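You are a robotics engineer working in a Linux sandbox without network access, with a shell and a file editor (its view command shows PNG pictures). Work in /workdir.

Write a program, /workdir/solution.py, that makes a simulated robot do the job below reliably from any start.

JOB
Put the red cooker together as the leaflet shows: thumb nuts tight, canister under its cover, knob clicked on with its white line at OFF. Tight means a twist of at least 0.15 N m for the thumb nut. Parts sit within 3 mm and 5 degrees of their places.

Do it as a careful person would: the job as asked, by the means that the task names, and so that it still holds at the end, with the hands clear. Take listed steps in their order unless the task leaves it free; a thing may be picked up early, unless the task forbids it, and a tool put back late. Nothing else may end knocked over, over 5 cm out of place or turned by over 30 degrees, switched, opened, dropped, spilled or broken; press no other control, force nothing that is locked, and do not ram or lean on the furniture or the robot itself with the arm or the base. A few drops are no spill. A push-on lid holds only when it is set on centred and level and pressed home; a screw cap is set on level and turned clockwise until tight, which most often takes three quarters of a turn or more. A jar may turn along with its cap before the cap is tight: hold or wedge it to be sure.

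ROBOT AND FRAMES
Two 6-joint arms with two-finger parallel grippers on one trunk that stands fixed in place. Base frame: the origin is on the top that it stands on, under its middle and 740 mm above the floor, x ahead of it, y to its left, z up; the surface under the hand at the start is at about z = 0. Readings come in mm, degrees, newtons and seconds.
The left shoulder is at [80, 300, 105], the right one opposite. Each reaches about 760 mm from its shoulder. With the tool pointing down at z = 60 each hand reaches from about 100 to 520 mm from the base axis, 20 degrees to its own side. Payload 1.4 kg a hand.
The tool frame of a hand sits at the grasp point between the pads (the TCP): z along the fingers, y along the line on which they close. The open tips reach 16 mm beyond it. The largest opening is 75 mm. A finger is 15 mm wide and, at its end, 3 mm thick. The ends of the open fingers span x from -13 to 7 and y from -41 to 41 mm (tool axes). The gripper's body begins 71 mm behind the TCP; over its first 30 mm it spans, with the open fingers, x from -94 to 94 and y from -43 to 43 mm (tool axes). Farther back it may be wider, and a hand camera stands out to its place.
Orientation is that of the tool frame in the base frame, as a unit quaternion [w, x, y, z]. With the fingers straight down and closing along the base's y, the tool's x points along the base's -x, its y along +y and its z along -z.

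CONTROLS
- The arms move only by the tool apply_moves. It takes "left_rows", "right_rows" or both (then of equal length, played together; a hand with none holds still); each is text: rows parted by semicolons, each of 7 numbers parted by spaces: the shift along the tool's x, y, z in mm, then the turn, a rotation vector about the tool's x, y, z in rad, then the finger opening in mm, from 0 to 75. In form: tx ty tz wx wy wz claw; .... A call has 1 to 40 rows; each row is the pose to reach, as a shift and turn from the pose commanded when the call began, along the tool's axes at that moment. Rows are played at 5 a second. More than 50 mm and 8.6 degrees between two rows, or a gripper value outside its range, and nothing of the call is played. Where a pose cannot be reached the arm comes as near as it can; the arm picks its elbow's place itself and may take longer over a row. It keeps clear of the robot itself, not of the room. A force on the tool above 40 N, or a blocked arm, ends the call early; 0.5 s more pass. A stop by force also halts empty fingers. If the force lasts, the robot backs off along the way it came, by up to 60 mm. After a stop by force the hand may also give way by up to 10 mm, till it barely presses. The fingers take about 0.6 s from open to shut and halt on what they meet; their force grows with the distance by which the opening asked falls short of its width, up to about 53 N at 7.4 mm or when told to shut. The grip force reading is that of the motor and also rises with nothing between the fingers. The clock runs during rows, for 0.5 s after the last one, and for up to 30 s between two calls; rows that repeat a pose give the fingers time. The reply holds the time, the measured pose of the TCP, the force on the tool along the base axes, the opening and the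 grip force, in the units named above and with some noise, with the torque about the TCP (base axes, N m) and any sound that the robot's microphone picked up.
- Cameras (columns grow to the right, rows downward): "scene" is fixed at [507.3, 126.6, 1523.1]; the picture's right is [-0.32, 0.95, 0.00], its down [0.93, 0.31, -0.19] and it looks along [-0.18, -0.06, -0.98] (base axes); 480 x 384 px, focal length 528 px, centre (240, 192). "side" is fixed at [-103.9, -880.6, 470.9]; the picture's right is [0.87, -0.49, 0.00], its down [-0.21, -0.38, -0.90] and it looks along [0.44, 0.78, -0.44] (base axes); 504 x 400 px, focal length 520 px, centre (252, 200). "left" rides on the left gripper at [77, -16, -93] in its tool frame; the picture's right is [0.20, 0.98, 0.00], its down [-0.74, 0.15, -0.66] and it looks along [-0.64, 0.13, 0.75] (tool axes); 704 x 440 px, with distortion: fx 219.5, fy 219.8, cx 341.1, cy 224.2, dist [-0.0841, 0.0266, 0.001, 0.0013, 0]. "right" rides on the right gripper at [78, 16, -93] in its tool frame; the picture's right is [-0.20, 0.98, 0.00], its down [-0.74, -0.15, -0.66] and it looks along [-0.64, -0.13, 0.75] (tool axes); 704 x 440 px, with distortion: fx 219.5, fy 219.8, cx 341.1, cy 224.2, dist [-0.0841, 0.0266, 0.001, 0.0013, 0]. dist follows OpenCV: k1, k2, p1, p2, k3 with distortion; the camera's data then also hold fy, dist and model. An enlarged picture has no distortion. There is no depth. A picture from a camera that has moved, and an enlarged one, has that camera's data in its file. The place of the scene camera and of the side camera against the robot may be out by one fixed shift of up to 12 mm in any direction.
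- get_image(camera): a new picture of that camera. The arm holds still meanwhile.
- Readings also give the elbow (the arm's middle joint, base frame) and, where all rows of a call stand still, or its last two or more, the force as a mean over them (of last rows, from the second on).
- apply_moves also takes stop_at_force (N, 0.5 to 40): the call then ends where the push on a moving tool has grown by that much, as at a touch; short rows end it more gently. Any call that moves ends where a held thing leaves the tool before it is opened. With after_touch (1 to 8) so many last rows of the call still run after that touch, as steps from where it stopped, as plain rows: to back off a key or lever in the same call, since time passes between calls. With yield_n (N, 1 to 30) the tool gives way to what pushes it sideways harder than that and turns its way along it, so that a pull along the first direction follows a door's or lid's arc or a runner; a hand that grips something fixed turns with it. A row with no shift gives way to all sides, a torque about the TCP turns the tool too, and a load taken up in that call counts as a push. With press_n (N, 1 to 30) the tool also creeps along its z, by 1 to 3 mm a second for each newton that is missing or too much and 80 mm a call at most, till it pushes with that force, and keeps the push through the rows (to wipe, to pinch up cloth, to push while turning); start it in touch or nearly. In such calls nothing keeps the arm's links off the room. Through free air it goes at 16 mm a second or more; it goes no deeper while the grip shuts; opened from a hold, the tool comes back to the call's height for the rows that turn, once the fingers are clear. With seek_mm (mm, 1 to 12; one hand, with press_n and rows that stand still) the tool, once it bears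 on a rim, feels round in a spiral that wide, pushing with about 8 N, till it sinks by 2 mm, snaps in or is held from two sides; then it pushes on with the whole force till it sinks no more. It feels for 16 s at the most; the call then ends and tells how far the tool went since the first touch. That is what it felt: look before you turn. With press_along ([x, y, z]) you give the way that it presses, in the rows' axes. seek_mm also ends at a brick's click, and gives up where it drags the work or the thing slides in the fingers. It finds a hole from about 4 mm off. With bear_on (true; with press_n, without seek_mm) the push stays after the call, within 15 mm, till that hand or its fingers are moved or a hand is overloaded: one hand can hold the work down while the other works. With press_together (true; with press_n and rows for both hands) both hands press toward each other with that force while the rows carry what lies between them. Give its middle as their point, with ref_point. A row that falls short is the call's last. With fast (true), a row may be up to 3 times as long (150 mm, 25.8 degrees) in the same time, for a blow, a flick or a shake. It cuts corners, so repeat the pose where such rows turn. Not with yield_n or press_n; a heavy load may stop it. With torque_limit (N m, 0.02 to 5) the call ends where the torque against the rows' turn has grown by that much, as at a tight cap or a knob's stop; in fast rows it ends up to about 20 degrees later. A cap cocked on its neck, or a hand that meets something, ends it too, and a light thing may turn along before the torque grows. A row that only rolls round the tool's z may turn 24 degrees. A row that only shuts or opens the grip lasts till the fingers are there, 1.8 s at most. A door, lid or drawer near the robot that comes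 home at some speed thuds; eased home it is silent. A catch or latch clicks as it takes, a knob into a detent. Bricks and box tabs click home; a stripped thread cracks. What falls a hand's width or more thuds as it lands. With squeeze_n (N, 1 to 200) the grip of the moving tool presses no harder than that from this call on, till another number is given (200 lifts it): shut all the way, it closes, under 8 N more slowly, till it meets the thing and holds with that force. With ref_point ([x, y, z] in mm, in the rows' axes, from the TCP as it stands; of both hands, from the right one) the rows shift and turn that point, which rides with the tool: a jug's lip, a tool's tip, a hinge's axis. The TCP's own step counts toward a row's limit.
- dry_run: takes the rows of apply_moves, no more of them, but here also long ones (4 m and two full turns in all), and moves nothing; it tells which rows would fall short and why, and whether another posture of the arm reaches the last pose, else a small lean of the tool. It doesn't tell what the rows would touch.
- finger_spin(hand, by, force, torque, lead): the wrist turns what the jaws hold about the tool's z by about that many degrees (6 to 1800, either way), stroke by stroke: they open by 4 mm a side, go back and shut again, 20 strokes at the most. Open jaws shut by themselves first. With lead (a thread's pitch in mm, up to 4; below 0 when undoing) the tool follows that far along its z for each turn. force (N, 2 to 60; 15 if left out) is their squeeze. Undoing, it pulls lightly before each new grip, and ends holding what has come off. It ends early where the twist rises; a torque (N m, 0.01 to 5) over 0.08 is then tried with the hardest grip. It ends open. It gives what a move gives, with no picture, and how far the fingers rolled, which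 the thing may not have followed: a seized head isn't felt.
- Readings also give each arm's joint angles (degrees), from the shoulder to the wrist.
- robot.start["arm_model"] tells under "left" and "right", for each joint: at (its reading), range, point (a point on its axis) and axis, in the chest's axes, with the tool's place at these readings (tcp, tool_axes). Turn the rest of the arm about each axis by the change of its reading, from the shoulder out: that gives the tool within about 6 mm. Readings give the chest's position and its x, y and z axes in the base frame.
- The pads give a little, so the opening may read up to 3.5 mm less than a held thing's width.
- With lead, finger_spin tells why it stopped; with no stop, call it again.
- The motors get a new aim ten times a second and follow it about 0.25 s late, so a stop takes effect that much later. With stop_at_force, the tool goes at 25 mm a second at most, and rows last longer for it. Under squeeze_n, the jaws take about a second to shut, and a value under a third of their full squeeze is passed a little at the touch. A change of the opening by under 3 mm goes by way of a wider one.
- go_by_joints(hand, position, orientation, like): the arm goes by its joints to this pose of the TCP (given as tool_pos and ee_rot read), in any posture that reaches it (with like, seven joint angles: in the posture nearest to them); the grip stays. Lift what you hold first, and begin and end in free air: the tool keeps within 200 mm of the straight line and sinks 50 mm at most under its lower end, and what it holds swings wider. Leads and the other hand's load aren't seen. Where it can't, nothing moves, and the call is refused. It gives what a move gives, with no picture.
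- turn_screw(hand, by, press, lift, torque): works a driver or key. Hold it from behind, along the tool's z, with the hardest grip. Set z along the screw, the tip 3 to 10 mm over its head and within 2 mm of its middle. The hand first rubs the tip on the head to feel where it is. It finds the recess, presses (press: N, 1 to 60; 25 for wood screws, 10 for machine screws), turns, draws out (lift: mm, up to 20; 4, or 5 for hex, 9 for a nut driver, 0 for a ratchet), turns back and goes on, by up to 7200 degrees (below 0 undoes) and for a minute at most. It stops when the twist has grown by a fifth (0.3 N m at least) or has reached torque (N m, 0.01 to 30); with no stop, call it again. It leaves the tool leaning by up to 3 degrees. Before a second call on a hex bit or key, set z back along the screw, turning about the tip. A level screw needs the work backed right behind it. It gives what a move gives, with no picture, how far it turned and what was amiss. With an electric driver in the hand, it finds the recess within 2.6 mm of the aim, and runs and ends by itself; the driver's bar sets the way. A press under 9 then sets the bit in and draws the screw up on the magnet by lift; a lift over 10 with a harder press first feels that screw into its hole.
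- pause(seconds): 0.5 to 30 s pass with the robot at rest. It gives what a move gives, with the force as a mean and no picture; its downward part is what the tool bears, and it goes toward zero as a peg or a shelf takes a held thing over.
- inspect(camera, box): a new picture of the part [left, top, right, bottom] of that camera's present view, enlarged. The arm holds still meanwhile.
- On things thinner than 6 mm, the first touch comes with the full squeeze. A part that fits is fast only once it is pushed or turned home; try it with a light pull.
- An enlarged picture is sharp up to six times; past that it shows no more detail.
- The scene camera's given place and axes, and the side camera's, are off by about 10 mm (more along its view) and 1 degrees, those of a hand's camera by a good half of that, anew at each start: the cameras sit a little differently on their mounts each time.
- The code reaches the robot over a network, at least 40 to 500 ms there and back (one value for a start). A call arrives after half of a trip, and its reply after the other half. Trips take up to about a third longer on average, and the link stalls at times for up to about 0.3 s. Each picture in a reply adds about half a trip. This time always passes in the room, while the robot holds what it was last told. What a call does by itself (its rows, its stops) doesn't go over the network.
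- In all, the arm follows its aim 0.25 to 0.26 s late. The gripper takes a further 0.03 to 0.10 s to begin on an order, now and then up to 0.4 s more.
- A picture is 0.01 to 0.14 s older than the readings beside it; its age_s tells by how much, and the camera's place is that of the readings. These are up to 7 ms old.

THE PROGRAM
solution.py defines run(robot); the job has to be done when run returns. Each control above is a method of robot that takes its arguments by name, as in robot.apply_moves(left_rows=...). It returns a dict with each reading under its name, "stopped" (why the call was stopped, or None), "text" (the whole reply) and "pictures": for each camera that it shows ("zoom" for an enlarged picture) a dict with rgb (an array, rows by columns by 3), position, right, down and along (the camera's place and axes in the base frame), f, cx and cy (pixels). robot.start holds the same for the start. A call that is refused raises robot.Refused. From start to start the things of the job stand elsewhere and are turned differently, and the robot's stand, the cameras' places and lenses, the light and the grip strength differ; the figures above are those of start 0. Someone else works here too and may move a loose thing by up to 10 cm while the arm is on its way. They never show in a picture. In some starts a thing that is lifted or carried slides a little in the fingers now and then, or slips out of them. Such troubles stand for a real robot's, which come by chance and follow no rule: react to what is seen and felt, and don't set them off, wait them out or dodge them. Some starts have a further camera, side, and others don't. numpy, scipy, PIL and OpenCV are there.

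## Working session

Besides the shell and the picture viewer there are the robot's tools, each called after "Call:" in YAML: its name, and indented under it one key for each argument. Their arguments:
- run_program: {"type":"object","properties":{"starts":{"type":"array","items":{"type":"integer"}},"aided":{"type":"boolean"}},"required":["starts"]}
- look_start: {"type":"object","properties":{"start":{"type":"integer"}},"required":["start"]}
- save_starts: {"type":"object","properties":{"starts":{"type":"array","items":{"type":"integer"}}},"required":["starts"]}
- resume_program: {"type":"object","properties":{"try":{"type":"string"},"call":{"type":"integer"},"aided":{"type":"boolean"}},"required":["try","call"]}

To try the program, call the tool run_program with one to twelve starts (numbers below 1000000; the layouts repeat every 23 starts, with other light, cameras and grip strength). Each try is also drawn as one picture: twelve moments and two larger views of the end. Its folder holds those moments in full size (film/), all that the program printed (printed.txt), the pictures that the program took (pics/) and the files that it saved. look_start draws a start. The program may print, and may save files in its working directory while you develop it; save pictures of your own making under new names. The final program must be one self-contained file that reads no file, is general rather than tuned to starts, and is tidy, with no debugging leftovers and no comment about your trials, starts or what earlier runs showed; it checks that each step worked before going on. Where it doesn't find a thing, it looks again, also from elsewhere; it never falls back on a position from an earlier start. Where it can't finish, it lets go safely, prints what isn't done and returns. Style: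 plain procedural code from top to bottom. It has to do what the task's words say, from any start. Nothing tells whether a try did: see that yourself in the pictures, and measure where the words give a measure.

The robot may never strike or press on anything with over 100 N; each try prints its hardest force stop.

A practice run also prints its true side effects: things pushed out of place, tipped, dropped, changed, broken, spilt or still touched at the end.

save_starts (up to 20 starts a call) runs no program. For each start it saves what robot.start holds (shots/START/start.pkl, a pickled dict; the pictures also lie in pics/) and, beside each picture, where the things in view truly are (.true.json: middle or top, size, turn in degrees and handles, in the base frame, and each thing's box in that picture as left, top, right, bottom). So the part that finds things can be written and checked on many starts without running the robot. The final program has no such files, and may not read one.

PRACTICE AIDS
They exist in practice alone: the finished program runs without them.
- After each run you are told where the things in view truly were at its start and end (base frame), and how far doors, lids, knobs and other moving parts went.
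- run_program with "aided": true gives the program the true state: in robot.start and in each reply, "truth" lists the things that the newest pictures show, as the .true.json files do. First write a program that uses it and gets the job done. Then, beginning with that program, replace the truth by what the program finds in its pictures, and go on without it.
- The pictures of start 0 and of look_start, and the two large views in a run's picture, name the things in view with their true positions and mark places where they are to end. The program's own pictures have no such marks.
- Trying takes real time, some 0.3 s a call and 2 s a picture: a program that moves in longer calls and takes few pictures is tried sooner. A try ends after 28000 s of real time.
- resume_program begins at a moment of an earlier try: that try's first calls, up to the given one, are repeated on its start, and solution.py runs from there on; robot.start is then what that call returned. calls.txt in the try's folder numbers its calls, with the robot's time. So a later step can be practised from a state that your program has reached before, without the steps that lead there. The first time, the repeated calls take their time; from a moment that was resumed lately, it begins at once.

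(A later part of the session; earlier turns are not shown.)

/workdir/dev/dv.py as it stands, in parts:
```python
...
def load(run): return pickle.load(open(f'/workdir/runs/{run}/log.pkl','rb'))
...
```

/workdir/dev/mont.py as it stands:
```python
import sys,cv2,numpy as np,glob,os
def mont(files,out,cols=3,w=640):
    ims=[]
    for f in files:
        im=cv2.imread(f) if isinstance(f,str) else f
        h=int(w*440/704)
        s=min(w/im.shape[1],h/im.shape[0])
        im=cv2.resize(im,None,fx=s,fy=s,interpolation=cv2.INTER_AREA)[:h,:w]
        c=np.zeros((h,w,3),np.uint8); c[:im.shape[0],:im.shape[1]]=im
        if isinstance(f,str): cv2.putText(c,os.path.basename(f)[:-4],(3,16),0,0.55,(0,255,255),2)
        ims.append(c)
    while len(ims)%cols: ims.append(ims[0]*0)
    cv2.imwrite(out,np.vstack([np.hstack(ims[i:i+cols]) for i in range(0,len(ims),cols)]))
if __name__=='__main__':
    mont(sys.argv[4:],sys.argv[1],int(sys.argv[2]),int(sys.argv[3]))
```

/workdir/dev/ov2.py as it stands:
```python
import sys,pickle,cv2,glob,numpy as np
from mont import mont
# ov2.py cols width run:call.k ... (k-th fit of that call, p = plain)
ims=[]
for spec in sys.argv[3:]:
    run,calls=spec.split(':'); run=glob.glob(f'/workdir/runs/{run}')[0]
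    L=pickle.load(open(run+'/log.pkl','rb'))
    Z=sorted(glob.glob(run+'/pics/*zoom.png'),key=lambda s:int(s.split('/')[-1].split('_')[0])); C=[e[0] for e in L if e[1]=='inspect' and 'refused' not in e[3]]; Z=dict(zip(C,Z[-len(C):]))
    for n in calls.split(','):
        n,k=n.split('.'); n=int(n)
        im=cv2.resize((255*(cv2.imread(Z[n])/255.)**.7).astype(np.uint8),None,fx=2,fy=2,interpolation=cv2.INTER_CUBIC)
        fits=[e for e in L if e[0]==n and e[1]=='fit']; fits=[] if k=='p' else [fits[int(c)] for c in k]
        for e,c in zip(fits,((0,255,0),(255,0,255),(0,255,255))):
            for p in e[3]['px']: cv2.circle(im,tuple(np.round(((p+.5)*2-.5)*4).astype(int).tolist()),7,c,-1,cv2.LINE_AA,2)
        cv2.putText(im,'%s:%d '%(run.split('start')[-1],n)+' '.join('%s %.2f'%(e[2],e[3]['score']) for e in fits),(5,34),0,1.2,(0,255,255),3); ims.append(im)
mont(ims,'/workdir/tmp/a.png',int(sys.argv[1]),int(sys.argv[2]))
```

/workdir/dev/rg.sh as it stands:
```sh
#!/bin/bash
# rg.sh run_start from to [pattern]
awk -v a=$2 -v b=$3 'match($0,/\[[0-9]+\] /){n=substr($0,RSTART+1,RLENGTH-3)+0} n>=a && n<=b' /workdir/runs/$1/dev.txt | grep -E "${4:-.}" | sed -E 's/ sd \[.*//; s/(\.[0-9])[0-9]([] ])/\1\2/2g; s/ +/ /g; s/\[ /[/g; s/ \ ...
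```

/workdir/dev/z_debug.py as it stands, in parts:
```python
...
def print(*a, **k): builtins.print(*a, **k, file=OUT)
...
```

```bash
cd /workdir && python3 - <<'E'
import re,glob
for kind in ('knob','nut','cap','ring','base','cover','canister','pan'):
  out=[]
  for f in sorted(glob.glob('runs/02[0-36]*/dev.txt')):
    on=False;sunk=False
    for l in open(f):
        if 'PLAN' in l: on=kind in l.split()[3] if kind!='canister' else 'gas' in l; sunk=False
        if 'swoop' in l: sunk=True
        if on and sunk and 'off_seat' in l:
            v=re.findall(r'\[(.*?)\]',l); sunk=False
            try: out.append((float(v[3].split(',')[2]),round(float(v[1].split()[1]),1)))
            except Exception as e: pass
  d={}
  for z,h in out: d.setdefault(z,[]).append(h)
  print(kind,' | '.join('%.0f: n%d %.1f..%.1f'%(z,len(h),min(h),max(h)) for z,h in sorted(d.items())))
E
W=200 dev/rg.sh 026_start47 758 1030 | grep -v 'identify\|follow_c\|SEARCH' | head -150
```

```text
knob 88: n1 1.2..1.2 | 89: n3 2.1..2.6 | 90: n2 3.2..3.3 | 91: n4 2.4..3.6 | 92: n2 4.0..4.7 | 96: n7 7.7..9.2
nut 78: n53 5.0..6.3 | 79: n1 7.8..7.8 | 81: n57 8.1..9.1 | 85: n1 5.6..5.6 | 88: n1 8.7..8.7
cap 97: n6 -1.3..1.2 | 98: n7 -11.8..1.8 | 99: n6 -8.1..2.2 | 100: n3 -0.0..3.1 | 101: n1 -0.8..-0.8 | 103: n1 5.5..5.5
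ring 88: n23 -0.1..2.1 | 92: n1 0.2..0.2
base 75: n2 -0.2..0.1 | 76: n22 -0.2..1.0 | 80: n1 0.1..0.1
cover 21: n1 -63.4..-63.4 | 79: n15 -0.0..5.2 | 80: n2 1.4..1.9 | 82: n2 5.7..8.0 | 85: n3 7.5..13.4
canister 41: n12 0.2..4.5 | 47: n1 15.8..15.8 | 50: n1 19.8..19.8 | 51: n2 23.9..24.2 | 64: n1 24.6..24.6
pan 71: n13 1.0..2.7 | 72: n12 0.8..4.6 | 73: n3 2.5..6.2 | 74: n5 3.2..7.0 | 79: n2 10.8..17.5 | 80: n1 16.1..16.1 | 83: n3 9.6..17.3
[758] sits 0.63 d [-0.0 0.0 -0.7] a [-0.1 -0.3 0.0]
[758] sits 0.64 d [-0.0 -0.4 -1.1] a [-0.1 -1.7 0.1]
[758] off_seat [0.11 -0.6 0.3] [-0.0 -0.0 -0.7 -0.1 -0.3 0.0] [([303.0, 126.0, 86.0], -90.0, 0)]
[758] TRUE [([396.0, 238.0, 42.0], -90.0, 0, {}), ([303.0, 126.0, 86.0], -90.0, 0, {})]
[758] PLAN gas canister left cost 1.4 from [444.54 3.5 37.] tilt 0 to [425.5 125.5 41.] seated True lean 15 w 50 t=2095 cpu=255
[760] look_at 0.55 d [-13.3 -0.2 -0.3] a [1.0 1.1 -0.2]
[760] look_at 0.55 d [-0.2 -0.1 0.3] a [0.7 0. 0.1]
[760] PLAN gas canister left cost 1.2 from [430.96 3.1 36.9] tilt 1 to [425.5 125.5 41.] seated True lean 10 w 50 t=2101 cpu=256
[762] look_at 0.51 d [11.9 -1.1 5.3] a [-0.6 -7.6 0.3]
[762] look_at 0.63 d [0.3 -0. -1.2] a [0.2 0. 0.0]
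[762] PLAN gas canister left cost 1.4 from [443.24 1.9 41.0] tilt 0 to [425.5 125.5 41.] seated True lean 15 w 50 t=2106 cpu=258
[764] look_at 0.55 d [-12.7 -0.3 -4.4] a [0.8 14.6 -0.4]
[764] look_at 0.54 d [-0.2 -0.0 0.4] a [0.7 -0. 0.0]
[764] PLAN gas canister left cost 1.2 from [430.26 1.5 37.] tilt 1 to [425.5 125.5 41.] seated True lean 10 w 50 t=2111 cpu=259
[766] look_at 0.51 d [-1.3 0.1 0.1] a [0.3 3.0 -0.0]
[766] look_at 0.50 d [-0.1 -0.0 0.1] a [0.8 -0. 0.0]
[769] look_at 0.39 d [-0.2 0.2 0.6] a [0.4 0.9 -0.0]
[769] look_at 0.39 d [-0.4 -0.1 0.5] a [0.9 0. 0.0]
[772] sink left -1.2 [8.7, -5.8, 1.6] [0.17 -0.0]
[773] gap 0 -> 49.0 50.6
[775] look_in_hand 0.33 d [-0.1 0.3 0.9] a [-0.3 0. 0.3]
[775] look_in_hand 0.37 d [-2.7 0.1 1.7] a [-0.3 0. 0.2]
[775] look_in_hand 0.37 d [-2.7 0.1 1.7] a [-0.3 0. 0.2]
[777] look_at_cooker 0.71 d [1.9 2.6 1.7] a [-0.0 0.3 0.2]
[778] look_in_hand 0.39 d [-0.0 -0.3 0.5] a [-0.0 -0. 0.3]
[778] look_in_hand 0.42 d [-0.3 -0.1 1.8] a [-1.1 0. 0.3]
[778] look_in_hand 0.42 d [-0.4 -0.1 1.8] a [-1.1 0.0 0.3]
[781] look_at_cooker 0.70 d [-0.1 -0.0 -0.5] a [0.1 0. 0.0]
[782] look_in_hand 0.39 d [-0.2 0.3 0.9] a [-0.4 0. -0.1]
[782] look_in_hand 0.42 d [-0.3 -0.1 1.7] a [-1.2 -0. 0.3]
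[782] look_in_hand 0.42 d [-0.3 -0.1 1.8] a [-1.3 0.0 0.3]
[787] swoop [2.62 0.4 -2.3 -0. 0.5 0.1]
[795] sink left 8.2 [-0.4, -1.7, 13.1] [-5.77 0.7]
[796] look_at_cooker 0.56 d [1.3 0.2 -1.2] a [0.4 -0.1 0.]
[797] look_in_hand 0.16 d [-0.1 -0.1 -0.0] a [0.1 0. -0.7]
[797] look_in_hand 0.27 d [5.6 0.2 4.2] a [4.5 0. -0.5]
[797] look_in_hand 0.41 d [-0.0 -0.1 -0.6] a [11.7 -0.0 0.5]
[797] off_seat [7. 19.8 10.72] [-0.2 -7.0 6.2 10.7 0.4 0.5] [([433.0, 126.0, 50.0], -90.0, 12)]
[802] look_at_cooker 0.65 d [-0.7 -0.1 0.6] a [0.2 -0.0 -0.1]
[803] look_in_hand 0.45 d [-0.0 -0.0 -0.0] a [-0.1 0. -0.2]
[803] look_in_hand 0.45 d [-0.2 -0.0 0.1] a [-0.2 0. -0.2]
[803] look_in_hand 0.46 d [-2.3 -0.0 0.0] a [1. -0.0 -0.3]
[808] swoop [2.86 0.9 1.4 -0.1 0.9 -0.0]
[815] sink left 8.9 [3.4, -2.0, 10.8] [-5.29 0.7]
[816] look_at_cooker 0.52 d [1.6 0.9 -1.5] a [-0.0 0.1 0.2]
[817] look_in_hand 0.14 d [-0.2 -0.0 -0.2] a [0.2 -0. 0.3]
[817] look_in_hand 0.23 d [-3.6 0.2 -1.7] a [-1.9 -0. 1.1]
[817] look_in_hand 0.38 d [-1.5 -0.0 -2.8] a [12.6 -0.1 0.0]
[817] SETBACK the gas canister does not lie in the fingers as it should
Setback: the gas canister does not lie in the fingers as it should.
[833] sink left 9.2 [6.4, -2.6, 10.6] [6.96 -1.6]
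[834] gap 56 -> 56.0 0.0
[835] TRUE [([396.0, 238.0, 42.0], -90.0, 0, {}), ([449.0, 1.0, 37.0], -90.0, 5, {})]
[839] PLAN gas canister left cost 2.7 from [435.41 -0.1 35.4] tilt 3 to [428.4 129.1 41.] seated True lean 15 w 50 t=2258 cpu=275
[841] look_at 0.38 d [7.7 3.7 0.6] a [-3.7 13.8 -0.3]
[841] look_at 0.37 d [0.1 0.0 -0.2] a [-0.7 -0. -0.0]
[841] SETBACK the gas canister is not where it was
Setback: the gas canister is not where it was.
[843] gap 72.8 -> 72.8 0.1
[849] PLAN gas canister left cost 3.5 from [453.53 3.6 37.] tilt 0 to [428.4 129.1 41.] seated True lean 20 w 50 t=2287 cpu=285
[851] look_at 0.71 d [2.2 -0.9 1.0] a [0.9 -0.0 0.0]
[851] look_at 0.70 d [0.1 -0.0 0.0] a [0.7 -0. 0.0]
[855] look_at 0.65 d [-0.2 0.6 0.9] a [0.1 0. 0.1]
[855] look_at 0.64 d [0.3 0. -0.0] a [0.7 0. 0.0]
[858] sink left -1.2 [9.3, -6.4, 1.3] [-0.42 1.2]
[859] gap 0 -> 49.0 50.5
[861] look_in_hand 0.27 d [-0.7 -0.4 0.0] a [-0.2 -0. -0.1]
[861] look_in_hand 0.67 d [-1.6 0.2 4.0] a [0.2 0. -0.0]
[861] look_in_hand 0.67 d [-1.6 0.2 4.0] a [0.3 0.0 -0.0]
[863] look_at_cooker 0.74 d [5.8 -2.5 -2.1] a [0.0 0.4 -0.1]
[864] look_in_hand 0.72 d [-0. -0.5 0.1] a [0.0 0. -0.0]
[864] look_in_hand 0.72 d [-0.0 -0.5 0.1] a [0.0 0. -0.0]
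[864] look_in_hand 0.72 d [-0.0 -0.5 0.1] a [0.0 0. -0.0]
[866] look_at_cooker 0.76 d [-0.1 -0.4 -0.3] a [-0. 0.1 -0.0]
[867] look_in_hand 0.73 d [-0.1 -0.0 0.0] a [-0.0 0. 0.0]
[867] look_in_hand 0.73 d [-0.1 -0.0 0.0] a [-0.0 0. 0.0]
[867] look_in_hand 0.73 d [-0.1 -0.0 0.0] a [-0.0 0. 0.0]
[869] swoop [0.57 0.1 -0.4 -0.1 0.0 -0.2]
[873] sink left 21.5 [1.2, -1.5, 12.8] [-3.59 1.6]
[874] look_at_cooker 0.60 d [-1.2 2.1 1.7] a [0.0 0.0 0.1]
[875] look_in_hand 0.28 d [0.1 0.6 0.3] a [0.4 0. -0.8]
[875] look_in_hand 0.68 d [0.9 -0.2 -7.3] a [10.7 0.1 0.5]
[875] look_in_hand 0.81 d [0.6 -0.2 -7.4] a [11.0 -0.0 0.4]
[875] off_seat [1.82 23.9 10.7] [0.3 -1.8 10.4 10.7 0.2 0.5] [([429.0, 125.0, 51.0], -91.0, 12)]
[880] look_at_cooker 0.79 d [0.6 0.5 -1.5] a [-0. 0.2 0.1]
[881] look_in_hand 0.79 d [-0.1 0.0 0.1] a [-0.0 0. -0.0]
[881] look_in_hand 0.79 d [-0.1 0.0 0.1] a [-0.0 0. -0.]
[881] look_in_hand 0.79 d [-0.1 0.0 0.1] a [-0.0 -0.0 -0.0]
[884] swoop [0.02 -0.1 -1.2 0.2 -0.1 0.2]
[888] sink left 23.4 [3.3, -1.5, 11.8] [-3.72 1.0]
[889] look_at_cooker 0.63 d [-1.0 0.5 3.6] a [-0.1 -0.2 -0.1]
[890] look_in_hand 0.28 d [-0.0 0.9 -0.1] a [0.0 0. -0.8]
[890] look_in_hand 0.79 d [0.9 0.1 -7.4] a [10.8 -0. -0.0]
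[890] look_in_hand 0.81 d [0.8 0.2 -7.5] a [11.2 -0.0 -0.1]
[890] off_seat [2.2 24.24 11.0] [-1.0 -2. 10.3 11.0 0.2 -0.3] [([431.0, 127.0, 51.0], -92.0, 13)]
[894] look_at_cooker 0.74 d [1.1 1.8 5.5] a [0.1 0.0 0.1]
[895] look_in_hand 0.82 d [-0.8 0.4 0.1] a [-0.1 0. -0.0]
[895] look_in_hand 0.82 d [-0.9 0.4 0.1] a [-0.2 0. -0.]
[895] look_in_hand 0.82 d [-0.9 0.4 0.1] a [-0.2 0.0 0.0]
[899] !! apply_moves stopped in row 9 (left hand): the force on the tool passed its limit at 47 N (the readings are from after the stop); the commanded pose is now the measured one stopped in row 9 (l
[899] SETBACK the left arm was held up
Setback: the left arm was held up.
[908] sink left 29.3 [2.7, -2.8, 21.2] [-2.33 -2.1]
[909] gap 56 -> 56.0 0.3
[910] TRUE [([396.0, 238.0, 42.0], -90.0, 0, {}), ([391.0, 587.0, 33.0], -127.0, 18, {})]
[914] PLAN gas canister left cost 2.9 from [400.01 564.7 46.4] tilt 1 to [425.8 127.6 41.] seated True lean 15 w 50 t=2429 cpu=303
[916] look_at 0.58 d [-5.3 18.4 -9.4] a [29.7 2.2 -169.3]
[916] look_at 0.63 d [0.3 -0.2 -1.0] a [-0.3 -0. -0.0]
[916] PLAN gas canister left cost 3.2 from [394.96 582.9 36.0] tilt 0 to [425.8 127.6 41.] seated True lean 10 w 50 t=2435 cpu=305
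[918] look_at 0.62 d [10.4 -6.8 0.2] a [1.1 -14.2 0.2]
[918] look_at 0.62 d [-0.2 0.1 0.2] a [0.3 -0. 0.0]
[918] PLAN gas canister left cost 3.4 from [405.22 576.3 36.5] tilt 0 to [425.8 127.6 41.] seated True lean 10 w 50 t=2443 cpu=308
[920] look_at 0.61 d [1.5 -1.3 -0.0] a [0.4 -14.1 -0.3]
[920] look_at 0.58 d [-0.2 0.1 0.1] a [0.4 -0. 0.0]
[924] look_at 0.58 d [-0.6 -0.2 -0.0] a [0.2 -0.3 0.0]
[924] look_at 0.58 d [-0.1 0.1 0.1] a [0.4 -0. 0.0]
[933] sink left -0.2 [-0.3, -0.3, 1.1] [0.32 0.1]
[934] gap 0 -> 49.0 51.1
[936] look_in_hand 0.54 d [0.3 0.0 -0.6] a [0.0 -0. 0.5]
[936] look_in_hand 0.55 d [0.6 -0.2 -0.7] a [0.1 -0. 0.5]
[936] look_in_hand 0.61 d [2.8 -1.6 -0.5] a [0.9 -0.0 0.2]
[937] !! apply_moves stopped in row 11 (left hand): the held thing left the tool; the commanded pose is now the measured one stopped in row 11 (left hand): the held thing left the tool; the commanded 
[937] SETBACK the left arm was held up
Setback: the left arm was held up.
[939] gap 8.0 -> 8.0 0.0
[946] PLAN gas canister left cost 2.9 from [397.95 590.3 37.] tilt 0 to [425.8 127.6 41.] seated True lean 15 w 50 t=2481 cpu=318
[948] look_at 0.69 d [2.3 3.4 -0.8] a [0.4 2.2 -0.2]
[948] look_at 0.72 d [-1.0 0.2 1.1] a [-0.2 0. 0.2]
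[951] look_at 0.56 d [0.0 0.5 0.3] a [-0.1 2.4 -0.0]
[951] look_at 0.67 d [0. -0.1 -0.7] a [-0.3 0. -0.0]
[955] sink left -1.0 [1.5, 3.0, 1.8] [-0.07 -0.2]
[956] gap 0 -> 48.6 51.0
[958] look_in_hand 0.61 d [-0.6 0.2 -0.4] a [0.2 0. -0.0]
[958] look_in_hand 0.61 d [-0.6 0.2 -0.4] a [0.2 0. -0.0]
[958] look_in_hand 0.61 d [-0.6 0.2 -0.4] a [0.2 0.6 -0.0]
[960] look_at_cooker 0.71 d [1.6 0.5 1.0] a [0.0 0.2 0.1]
[961] look_in_hand 0.73 d [0.3 -0.7 -0.3] a [0.3 0. -0.0]
[961] look_in_hand 0.74 d [0.3 -0.7 -0.4] a [0.3 0. -0.0]
[961] look_in_hand 0.74 d [0.3 -0.7 -0.4] a [0.3 0. -0.0]
[964] look_at_cooker 0.64 d [0.4 0.2 0.4] a [-0.0 0.1 0.1]
[965] look_in_hand 0.71 d [-0.2 -0.0 -0.3] a [0.1 0. -0.0]
[965] look_in_hand 0.71 d [-0.2 -0.0 -0.4] a [0.1 0. -0.0]
[965] look_in_hand 0.71 d [-0.2 -0.0 -0.4] a [0.1 -0. -0.0]
[966] swoop [0.19 0.6 0.8 0.1 -0.0 0.2]
[973] sink left 0.7 [3.6, -2.5, 9.5] [0.31 -0.9]
[974] look_at_cooker 0.57 d [-1.2 -1.1 -1.9] a [-0.2 -0.0 -0.0]
[975] look_in_hand 0.69 d [-0.0 0.0 -0.4] a [-0.1 -0. -0.0]
[975] look_in_hand 0.69 d [-0.0 0.0 -0.4] a [-0.1 -0. -0.0]
[975] look_in_hand 0.69 d [-0.0 0.0 -0.4] a [-0.1 -0. -0.0]
[975] off_seat [1.61 1.3 0.6] [-0.1 1.6 0.5 0.6 -0.4 -0.0] [([428.0, 126.0, 41.0], -90.0, 7)]
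```

```bash
cd /workdir && python3 - <<'E'
import json
d=json.load(open('shots/0/pics/000_scene.true.json'))
for t in (d if isinstance(d,list) else d.get('things')):
    if 'canister' in t['name'] or 'cooker' in t['name']: print(t)
if isinstance(d,dict): print({k:v for k,v in d.items() if k!='things'})
E
cd dev; python3 ov2.py 3 640 '026_start47:760.p,760.0,762.1,778.0,867.0,874.0,875.2,974.0,975.0'
```

```text
{'name': 'red cooker', 'centre': [385.0, 38.0, 42.0], 'size': [318.0, 246.0, 83.0], 'yaw': -92.0, 'tilt': 0, 'foot_top_z': [0.0, 83.0], 'box': [164, 182, 302, 306]}
{'name': 'blue gas canister', 'centre': [440.0, -199.0, 37.0], 'size': [50.0, 155.0, 50.0], 'yaw': -90.0, 'tilt': 0, 'foot_top_z': [12.0, 62.0], 'box': [132, 210, 164, 264]}
{'name': 'canister cover', 'centre': [440.0, -302.0, 21.0], 'size': [94.0, 182.0, 26.0], 'yaw': -90.0, 'tilt': 0, 'foot_top_z': [8.0, 34.0], 'box': [91, 190, 144, 259]}
{'time_s': 0.0}
```

View /workdir/tmp/a.png

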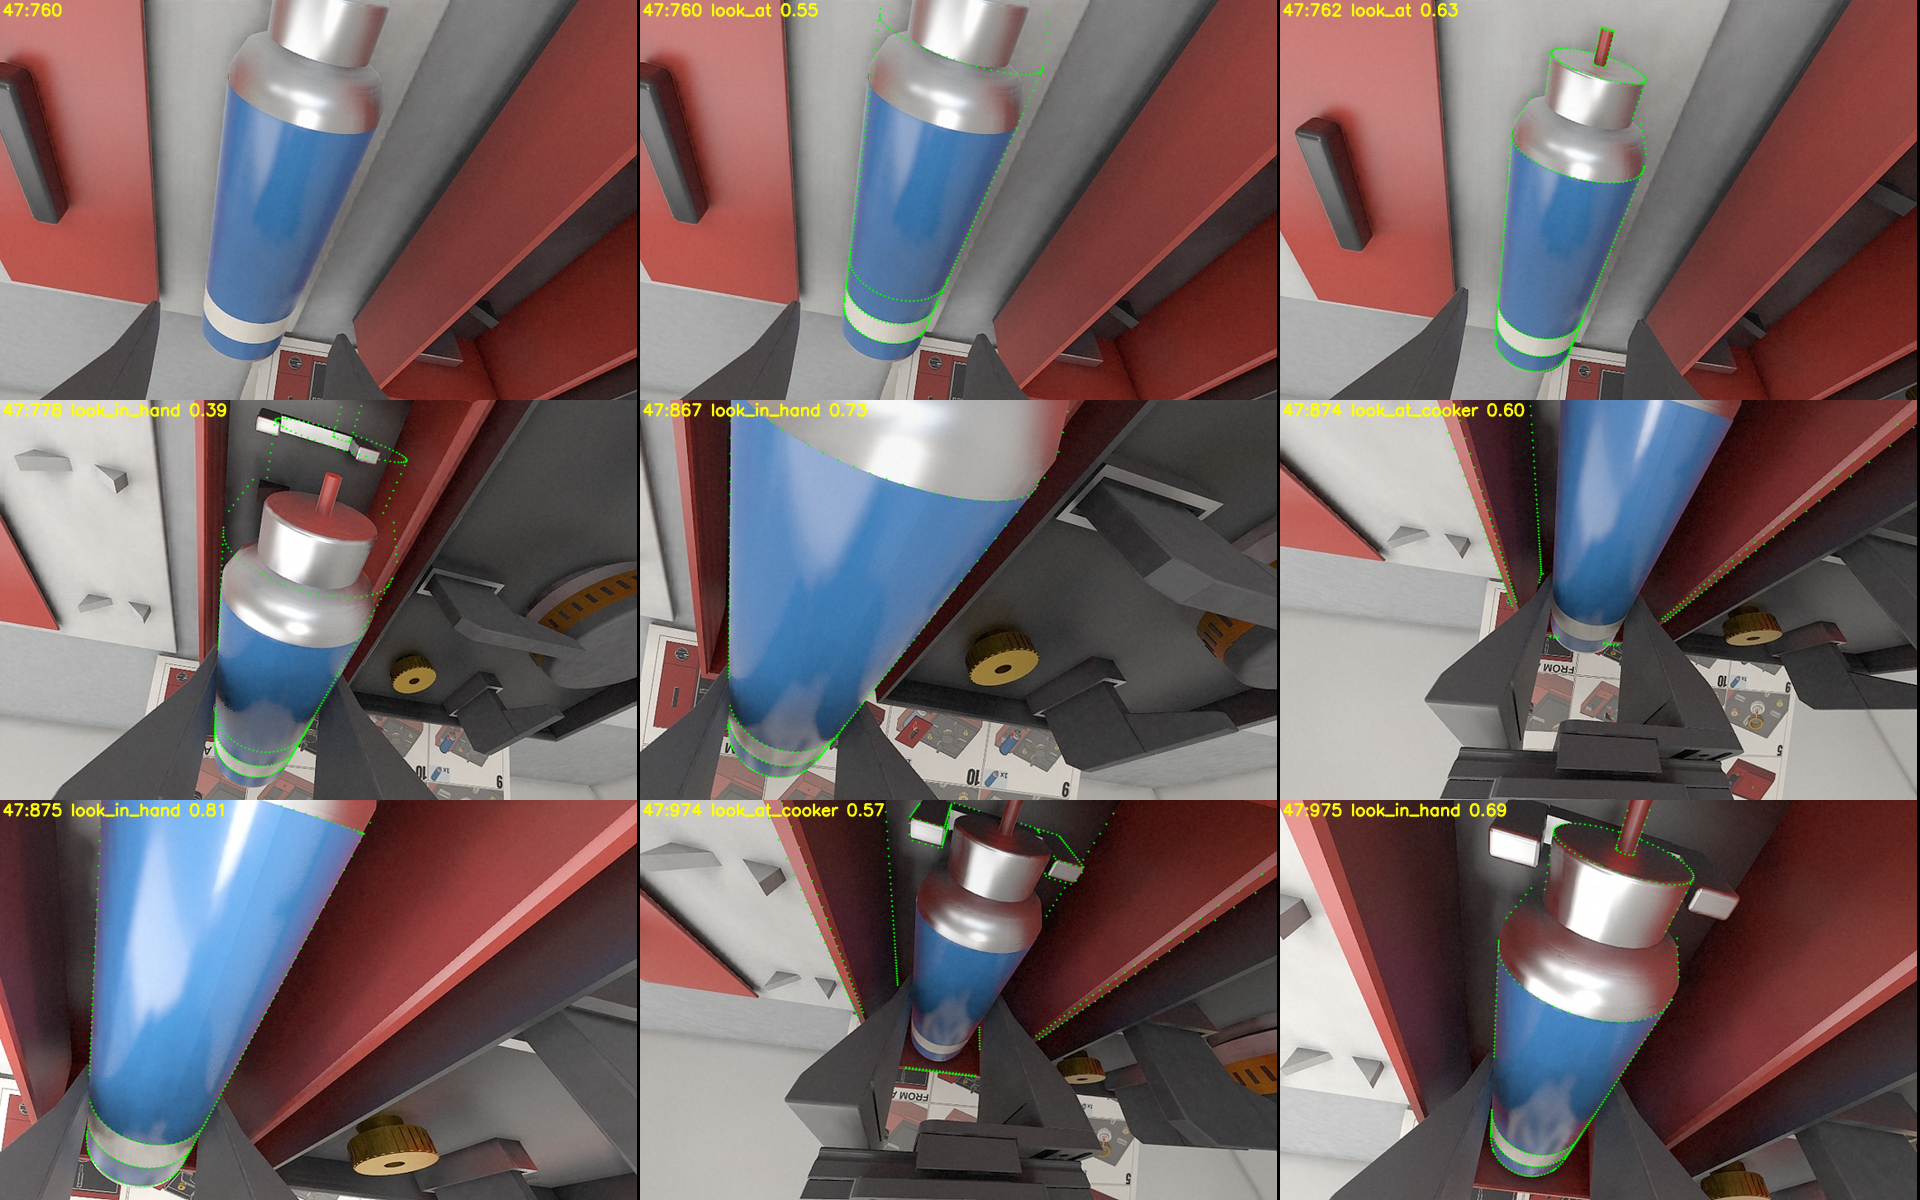

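```bash
cd /workdir && ls src dev && wc -l src/* && cat build.sh && cat src/a_geom.py src/b_fit.py
```

```text
dev:
ba.py
bi.py
bj.py
cov.py
dv.py
e1.py
e2.py
e3.py
e4.py
e5.py
e6.py
ed.py
en.py
f1.py
f10.py
f2.py
f3.py
f4.py
f5.py
f6.py
f7.py
f8.py
f9.py
fpar.pkl
g1.py
g2.py
g3.py
g4.py
h1.py
h2.py
h3.py
h4.py
ih.py
k1.py
k2.py
k3.py
m1.py
m2.py
m3.py
m4.py
m5.py
m6.py
m7.py
mont.py
ov.py
ov2.py
p1.py
p10.py
p11.py
p12.py
p13.py
p14.py
p15.py
p2.py
p3.py
p4.py
p5.py
p6.py
p7.py
p8.py
p9.py
pb.py
rg.sh
s1.py
sd.py
sim.py
sl.py
sm.sh
st.py
story.py
t1.py
t2.py
t3.py
t4.py
t5.py
tr.py
x0.py
x1.py
x2.py
x30.py
x31.py
xl.py
z_debug.py

src:
a_geom.py
b_fit.py
c_parts.py
d_arm.py
e_room.py
f_move.py
g_look.py
h_survey.py
i_plan.py
j_job.py
  209 src/a_geom.py
  122 src/b_fit.py
  154 src/c_parts.py
  109 src/d_arm.py
  116 src/e_room.py
  197 src/f_move.py
  204 src/g_look.py
  167 src/h_survey.py
  179 src/i_plan.py
  484 src/j_job.py
 1941 total
#!/bin/bash
# build.sh final | build.sh [run call [experiment.py]]
cd /workdir; cat src/[a-y]_*.py > solution.py
[ "$1" = final ] && exit
cat dev/z_debug.py >> solution.py
if [ -n "$2" ]; then echo "RESUME = ('$1', $2)" >> solution.py; else echo "RESUME = None" >> solution.py; fi
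[ -n "$ONLY" ] && echo "STEPS[:] = [s for s in STEPS if s[0].name.split()[-1] in '$ONLY'.split()]" >> solution.py
[ -n "$3" ] && cat dev/xl.py dev/$3 >> solution.py
python3 -c "import solution"
"""Puts the red table cooker together in the order of its leaflet.

Every part has an edge model that is fitted to the pictures. The scene camera finds the parts,
the hand cameras guide each grip and each insertion, and every step is checked by sight.
Lengths are in mm, angles in degrees unless they are part of a twist, poses are 4 x 4 matrices.
"""
import heapq
from types import SimpleNamespace as Record

import cv2
import numpy as np
from scipy.optimize import least_squares
from scipy.spatial import ConvexHull
from scipy.spatial.transform import Rotation

cv2.setNumThreads(1)


# ---------------------------------------------------------------- poses

EYE = np.eye(4)
UP = np.array([0.0, 0.0, 1.0])


def shift(x=0.0, y=0.0, z=0.0):
    T = EYE.copy()
    T[:3, 3] = x, y, z
    return T


def turn(axis, degrees):
    """The turn about coordinate axis 0, 1 or 2."""
    c, s = np.cos(np.radians(degrees)), np.sin(np.radians(degrees))
    i, j = (axis + 1) % 3, (axis + 2) % 3
    T = EYE.copy()
    T[i, i], T[i, j], T[j, i], T[j, j] = c, -s, s, c
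    return T


def from_twist(v):
    """The pose for a shift v[:3] and a rotation vector v[3:] in radians."""
    T = shift(*v[:3])
    T[:3, :3] = cv2.Rodrigues(np.array(v[3:6], float))[0]
    return T


def to_twist(T):
    return np.r_[T[:3, 3], Rotation.from_matrix(T[:3, :3]).as_rotvec()]


def inv(T):
    out = EYE.copy()
    out[:3, :3] = T[:3, :3].T
    out[:3, 3] = -T[:3, :3].T @ T[:3, 3]
    return out


def carry(T, points):
    return np.asarray(points, float) @ T[:3, :3].T + T[:3, 3]


def norm(v):
    return np.linalg.norm(v, axis=-1)


def unit(v):
    return v / np.maximum(norm(v), 1e-9)[..., None]


def wrap(degrees, period=360.0):
    return (degrees + period / 2) % period - period / 2


def yaw_of(T):
    return np.degrees(np.arctan2(T[1, 0] - T[0, 1], T[0, 0] + T[1, 1]))


def tilt_of(T):
    return np.degrees(np.arccos(np.clip(T[2, 2], -1, 1)))


def angle_of(T):
    return np.degrees(np.arccos(np.clip((np.trace(T[:3, :3]) - 1) / 2, -1, 1)))


def swing(a, b):
    """The shortest turn that takes direction a to direction b."""
    axis = np.cross(a, b)
    return from_twist(np.r_[0, 0, 0, unit(axis) * np.arctan2(norm(axis), np.dot(a, b))])


# ---------------------------------------------------------------- edge models
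# A model holds points on its sharp edges with their directions and spacings, its cones (whose
# outline depends on the eye) and convex hulls that hide what lies behind them. An edge is "lit"
# (1 or -1) if its left or right side is known to be the brighter one.

def model(points=(), ways=(), steps=0.0, lit=0.0, cones=(), hulls=()):
    points = np.reshape(points, (-1, 3))
    each = np.ones(len(points))
    return Record(points=points, ways=np.reshape(ways, (-1, 3)), steps=steps * each, lit=lit * each,
                  cones=list(cones), hulls=list(hulls))


def merge(*models):
    arrays = [np.concatenate([getattr(m, key) for m in models]) for key in ('points', 'ways', 'steps', 'lit')]
    return model(*arrays, [c for m in models for c in m.cones], [h for m in models for h in m.hulls])


def moved(m, T):
    back = inv(T)
    return model(carry(T, m.points), m.ways @ T[:3, :3].T, m.steps, m.lit,
                 [(T @ c[0], *c[1:]) for c in m.cones], [h @ back for h in m.hulls])


def portion(m, keep):
    """The model with only those edges whose points pass the test."""
    k = keep(m.points)
    return model(m.points[k], m.ways[k], m.steps[k], m.lit[k], [c for c in m.cones if keep(c[0][None, :3, 3])[0]], m.hulls)


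def line(a, b, step, lit=0):
    a, b = np.array(a, float), np.array(b, float)
    n = max(1, round(norm(b - a) / step))
    along = (np.arange(n)[:, None] + 0.5) / n
    return model(a + along * (b - a), np.tile(unit(b - a), (n, 1)), step, lit)


def loop(outline, z, step, lit=0):
    return merge(*[line([*a, z], [*b, z], step, lit) for a, b in zip(outline, np.roll(outline, -1, 0))])


def solid(outline, z0, z1):
    """A prism without edges, over a convex outline that runs counter-clockwise."""
    a = np.array(outline, float)
    out = unit(np.roll(a, -1, 0) - a) @ [[0, -1], [1, 0]]
    sides = np.c_[out, np.zeros(len(a)), -(out * a).sum(1)]
    return model(hulls=[np.r_[sides, [[0, 0, 1, -z1], [0, 0, -1, z0]]]])


def cage(outline, z0, z1, step):
    return merge(loop(outline, z0, step), loop(outline, z1, step), *[line([*p, z0], [*p, z1], step) for p in outline])


def prism(outline, z0, z1, step):
    return merge(solid(outline, z0, z1), cage(outline, z0, z1, step))


def rect(x0, x1, y0, y1):
    return [(x0, y0), (x1, y0), (x1, y1), (x0, y1)]


def walls(x0, x1, y0, y1, thick, z0, z1, step):
    """Four walls inside a rectangle."""
    inner = x0 + thick, x1 - thick, y0 + thick, y1 - thick
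    sides = (x0, inner[0], y0, y1), (inner[1], x1, y0, y1), (x0, x1, y0, inner[2]), (x0, x1, inner[3], y1)
    return merge(cage(rect(x0, x1, y0, y1), z0, z1, step), cage(rect(*inner), z0, z1, step),
                 *[solid(rect(*side), z0, z1) for side in sides])


def circle(r, z, step):
    n = max(8, round(2 * np.pi * r / step))
    a = np.arange(n) * 2 * np.pi / n
    return model(np.c_[r * np.cos(a), r * np.sin(a), np.full(n, z)], np.c_[-np.sin(a), np.cos(a), np.zeros(n)], step)


def cone(r0, z0, r1, z1, step, rims=(0, 1)):
    a = np.arange(20) * np.pi / 10
    slope = (r1 - r0) / (z1 - z0)
    sides = np.c_[np.cos(a), np.sin(a), np.full(20, -slope), np.full(20, slope * z0 - 0.987 * r0)]
    body = model(cones=[(EYE, r0, z0, r1, z1, step)], hulls=[np.r_[sides, [[0, 0, 1, -z1], [0, 0, -1, z0]]]])
    return merge(body, *[circle(*((r0, z0), (r1, z1))[k], step) for k in rims])


def hull(points):
    return model(hulls=[np.unique(ConvexHull(points).equations.round(6), axis=0)])


def rounded(x0, x1, y0, y1, z0, z1, r, step):
    """A box with rounded edges: these show only where they form its outline."""
    middle, half = np.array([x0 + x1, y0 + y1, z0 + z1]) / 2, np.array([x1 - x0, y1 - y0, z1 - z0]) / 2 - r
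    signs = np.array([[x, y, z] for x in (-1, 1) for y in (-1, 1) for z in (-1, 1)])
    box = hull([middle + s * (half + r * axis) for s in signs for axis in np.eye(3)])
    box.cones = [(shift(*(middle + s * half)) @ swing(UP, np.eye(3)[k]), r, 0, r, 2 * half[k], step)
                 for k in range(3) for s in signs if s[k] < 0 and (k == 2 or s[2] > 0)]
    return box


def edges_from(m, eye):
    """The model's sharp edges together with its cones' outlines as seen from the eye."""
    lines = [m]
    for T, r0, z0, r1, z1, step in m.cones:
        x, y, z = carry(inv(T), eye)
        ratio = (r0 + (r1 - r0) * (z - z0) / (z1 - z0)) / max(np.hypot(x, y), 1e-6)
        if abs(ratio) < 1:
            for a in np.arctan2(y, x) + np.arccos(ratio) * np.array([1, -1]):
                ends = carry(T, [[r * np.cos(a), r * np.sin(a), h] for r, h in ((r0, z0), (r1, z1))])
                lines.append(line(*ends, step))
    return merge(*lines)


def hidden(hulls, points, eye, skin=0.15):
    """Which points lie behind one of the hulls."""
    out = np.zeros(len(points), bool)
    for planes in hulls:
        a = planes[:, :3] @ points.T + planes[:, 3:] + skin
        b = (planes[:, :3] @ eye + planes[:, 3] + skin)[:, None]
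        t = a / (a - b + 1e-12)
        out |= np.where(a > b, t, 0).max(0, initial=0) < np.where(a <= b, t, 1).min(0, initial=1)
    return out


# ---------------------------------------------------------------- pictures and model fitting

def make_view(picture):
    """A picture without distortion, with the camera's pose as the robot gives it."""
    T = shift(*picture['position'])
    T[:3, :3] = Rotation.from_matrix(np.c_[picture['right'], picture['down'], picture['along']]).as_matrix()
    rgb = np.ascontiguousarray(picture['rgb'])
    return Record(rgb=rgb, T=T, f=picture['f'], centre=np.array([picture['cx'], picture['cy']]) - 0.5,
                  size=np.array(rgb.shape[1::-1]), slopes={})


def project(view, points):
    """Pixels of points given in the camera's frame."""
    return view.centre + view.f * points[..., :2] / np.maximum(points[..., 2:], 1e-3)


def slopes(view, blur):
    """Per pixel: the colour gradient's outer product in units of the grain, and the brightness gradient."""
    if blur not in view.slopes:
        smooth = cv2.GaussianBlur(np.sqrt(view.rgb.astype(np.float32) + 4), (0, 0), blur)
        gx, gy = cv2.Scharr(smooth, -1, 1, 0), cv2.Scharr(smooth, -1, 0, 1)
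        ones = np.ones((1, 3), np.float32)
        tensor = cv2.merge([cv2.transform(a * b, ones) for a, b in ((gx, gx), (gx, gy), (gy, gy))])
        grain = np.median(tensor[::3, ::3, 0] + tensor[::3, ::3, 2]) + (0.6 / blur) ** 2
        view.slopes[blur] = tensor / np.float32(grain), cv2.merge([cv2.transform(g, ones) for g in (gx, gy)])
    return view.slopes[blur]


def edge_strength(view, blur, pixels, normals, lit):
    """How steep the picture is across each normal at the pixels, and how well that marks an edge (0 to 1)."""
    t, g = [cv2.remap(layer, pixels.astype(np.float32), None, cv2.INTER_LINEAR) for layer in slopes(view, blur)]
    nx, ny = normals[:, :1].astype(np.float32), normals[:, 1:].astype(np.float32)
    across = np.maximum(t[..., 0] * nx * nx + 2 * t[..., 1] * nx * ny + t[..., 2] * ny * ny, 0)
    aligned = np.square(np.square(across / (t[..., 0] + t[..., 2] + 1e-6)))
    right_way = lit[:, None] * (g[..., 0] * nx + g[..., 1] * ny) <= 0
    return np.sqrt(across), across / (across + 25) * aligned * right_way


def visible_edges(view, m, T, blockers=()):
    """The edge points of a model at pose T in the camera's frame that show, past the blockers' hulls."""
    eye = inv(T)[:3, 3]
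    e = edges_from(m, eye)
    seen = carry(T, e.points)
    pixels = project(view, seen)
    along = project(view, seen + 0.1 * e.ways @ T[:3, :3].T) - pixels
    k = np.flatnonzero((seen[:, 2] > 25) & (pixels > 3).all(1) & (pixels < view.size - 4).all(1))
    k = k[~hidden(m.hulls, e.points[k], eye)]
    k = k[~hidden(blockers, seen[k], np.zeros(3))]
    return Record(points=e.points[k], pixels=pixels[k], normals=unit(along[k]) @ [[0, 1], [-1, 0]],
                  weights=np.minimum(1, 10 * norm(along[k]) * e.steps[k] / 4), lit=e.lit[k])


def edge_peaks(view, edges, reach, blur):
    """The best few edges in the picture across each model edge: their offsets in pixels and their worth."""
    spacing = max(1.0, blur * 0.7)
    offsets = np.arange(-np.ceil(reach / spacing) - 1, np.ceil(reach / spacing) + 2) * spacing
    steep, worth = edge_strength(view, blur, edges.pixels[:, None] + offsets[:, None] * edges.normals[:, None],
                                 edges.normals, edges.lit)
    before, here, after = steep[:, :-2], steep[:, 1:-1], steep[:, 2:]
    worth = worth[:, 1:-1] * ((here > before) & (here >= after))
    places = offsets[1:-1] + spacing * np.clip(0.5 * (after - before) / (2 * here - before - after + 1e-6), -1, 1)
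    best = np.argsort(-worth, axis=1)[:, :4]
    return np.take_along_axis(places, best, 1), np.take_along_axis(worth, best, 1)


def match(view, m, T, blockers=(), reach=1.5):
    """The share of the model's visible edges that the picture confirms, and their length."""
    edges = visible_edges(view, m, T, blockers)
    if len(edges.points) < 8:
        return 0.0, 0.0
    places, worth = edge_peaks(view, edges, 2 * reach, 1.2)
    return np.average((worth * np.exp(-0.5 * (places / reach) ** 2)).max(1), weights=edges.weights, returned=True)


def slide(view, m, T, reach, blockers=(), count=1):
    """Swing the model about the camera, by up to reach pixels, to where its edges match best."""
    edges = visible_edges(view, m, T, blockers)
    if len(edges.points) < 8:
        return [(0.0, T)]
    blur = 1.2 if reach <= 24 else 2.0 if reach <= 60 else 3.5
    grid = np.arange(-(reach // (1.3 * blur)), reach // (1.3 * blur) + 1) * 1.3 * blur
    shifts = np.stack(np.meshgrid(grid, grid), -1).reshape(-1, 2)
    k = np.unique(np.linspace(0, len(edges.points) - 1, 250).astype(int))
    worth = edge_strength(view, blur, edges.pixels[k, None] + shifts, edges.normals[k], edges.lit[k])[1]
    scores = (edges.weights[k] @ worth / edges.weights[k].sum()).reshape(len(grid), -1)
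    peaks = np.where(scores >= cv2.dilate(scores, np.ones((3, 3))), scores, 0).ravel()
    middle = edges.pixels.mean(0) - view.centre
    return [(peaks[i], swing(np.r_[middle, view.f], np.r_[middle + shifts[i], view.f]) @ T)
            for i in np.argsort(-peaks)[:count]]


def stiffness(mm, degrees):
    """The information matrix of a twist known to within so many mm and degrees (one value or three of each)."""
    return np.diag(np.r_[np.ones(3) * mm, np.radians(np.ones(3) * degrees)] ** -2.0)


def refine(view, m, T, reaches=(12, 6, 3), blockers=(), prior=None, trust=None):
    """Fit the model's pose in the camera's frame to the edges. Gives the pose and its information matrix."""
    prior = T if prior is None else prior
    trust = stiffness(20, 10) if trust is None else trust
    normal_matrix = np.zeros((6, 6))
    for reach in reaches:
        edges = visible_edges(view, m, T, blockers)
        if len(edges.points) < 8:
            break
        places, worth = edge_peaks(view, edges, reach, 2.0 if reach > 8 else 1.2)
        for spread in reach * np.array([0.6, 0.5, 0.4, 0.33, 0.28]):
            seen = carry(T, edges.points)
            misses = places - ((project(view, seen) - edges.pixels) * edges.normals).sum(1)[:, None]
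            votes = worth * np.exp(-0.5 * (misses / spread) ** 2)
            total = votes.sum(1)
            miss = (votes * misses).sum(1) / (total + 1e-9)
            weight = edges.weights * total / (total + 0.25) / (1.5 + spread) ** 2
            pull = view.f / seen[:, 2:] * np.c_[edges.normals, -(edges.normals * seen[:, :2]).sum(1) / seen[:, 2]]
            pull = pull @ T[:3, :3]
            J = np.c_[pull, np.cross(edges.points, pull)]
            normal_matrix = J.T @ (J * weight[:, None])
            T = T @ from_twist(np.linalg.solve(normal_matrix + trust,
                                               J.T @ (weight * miss) + trust @ to_twist(inv(T) @ prior)))
    return T, normal_matrix
```

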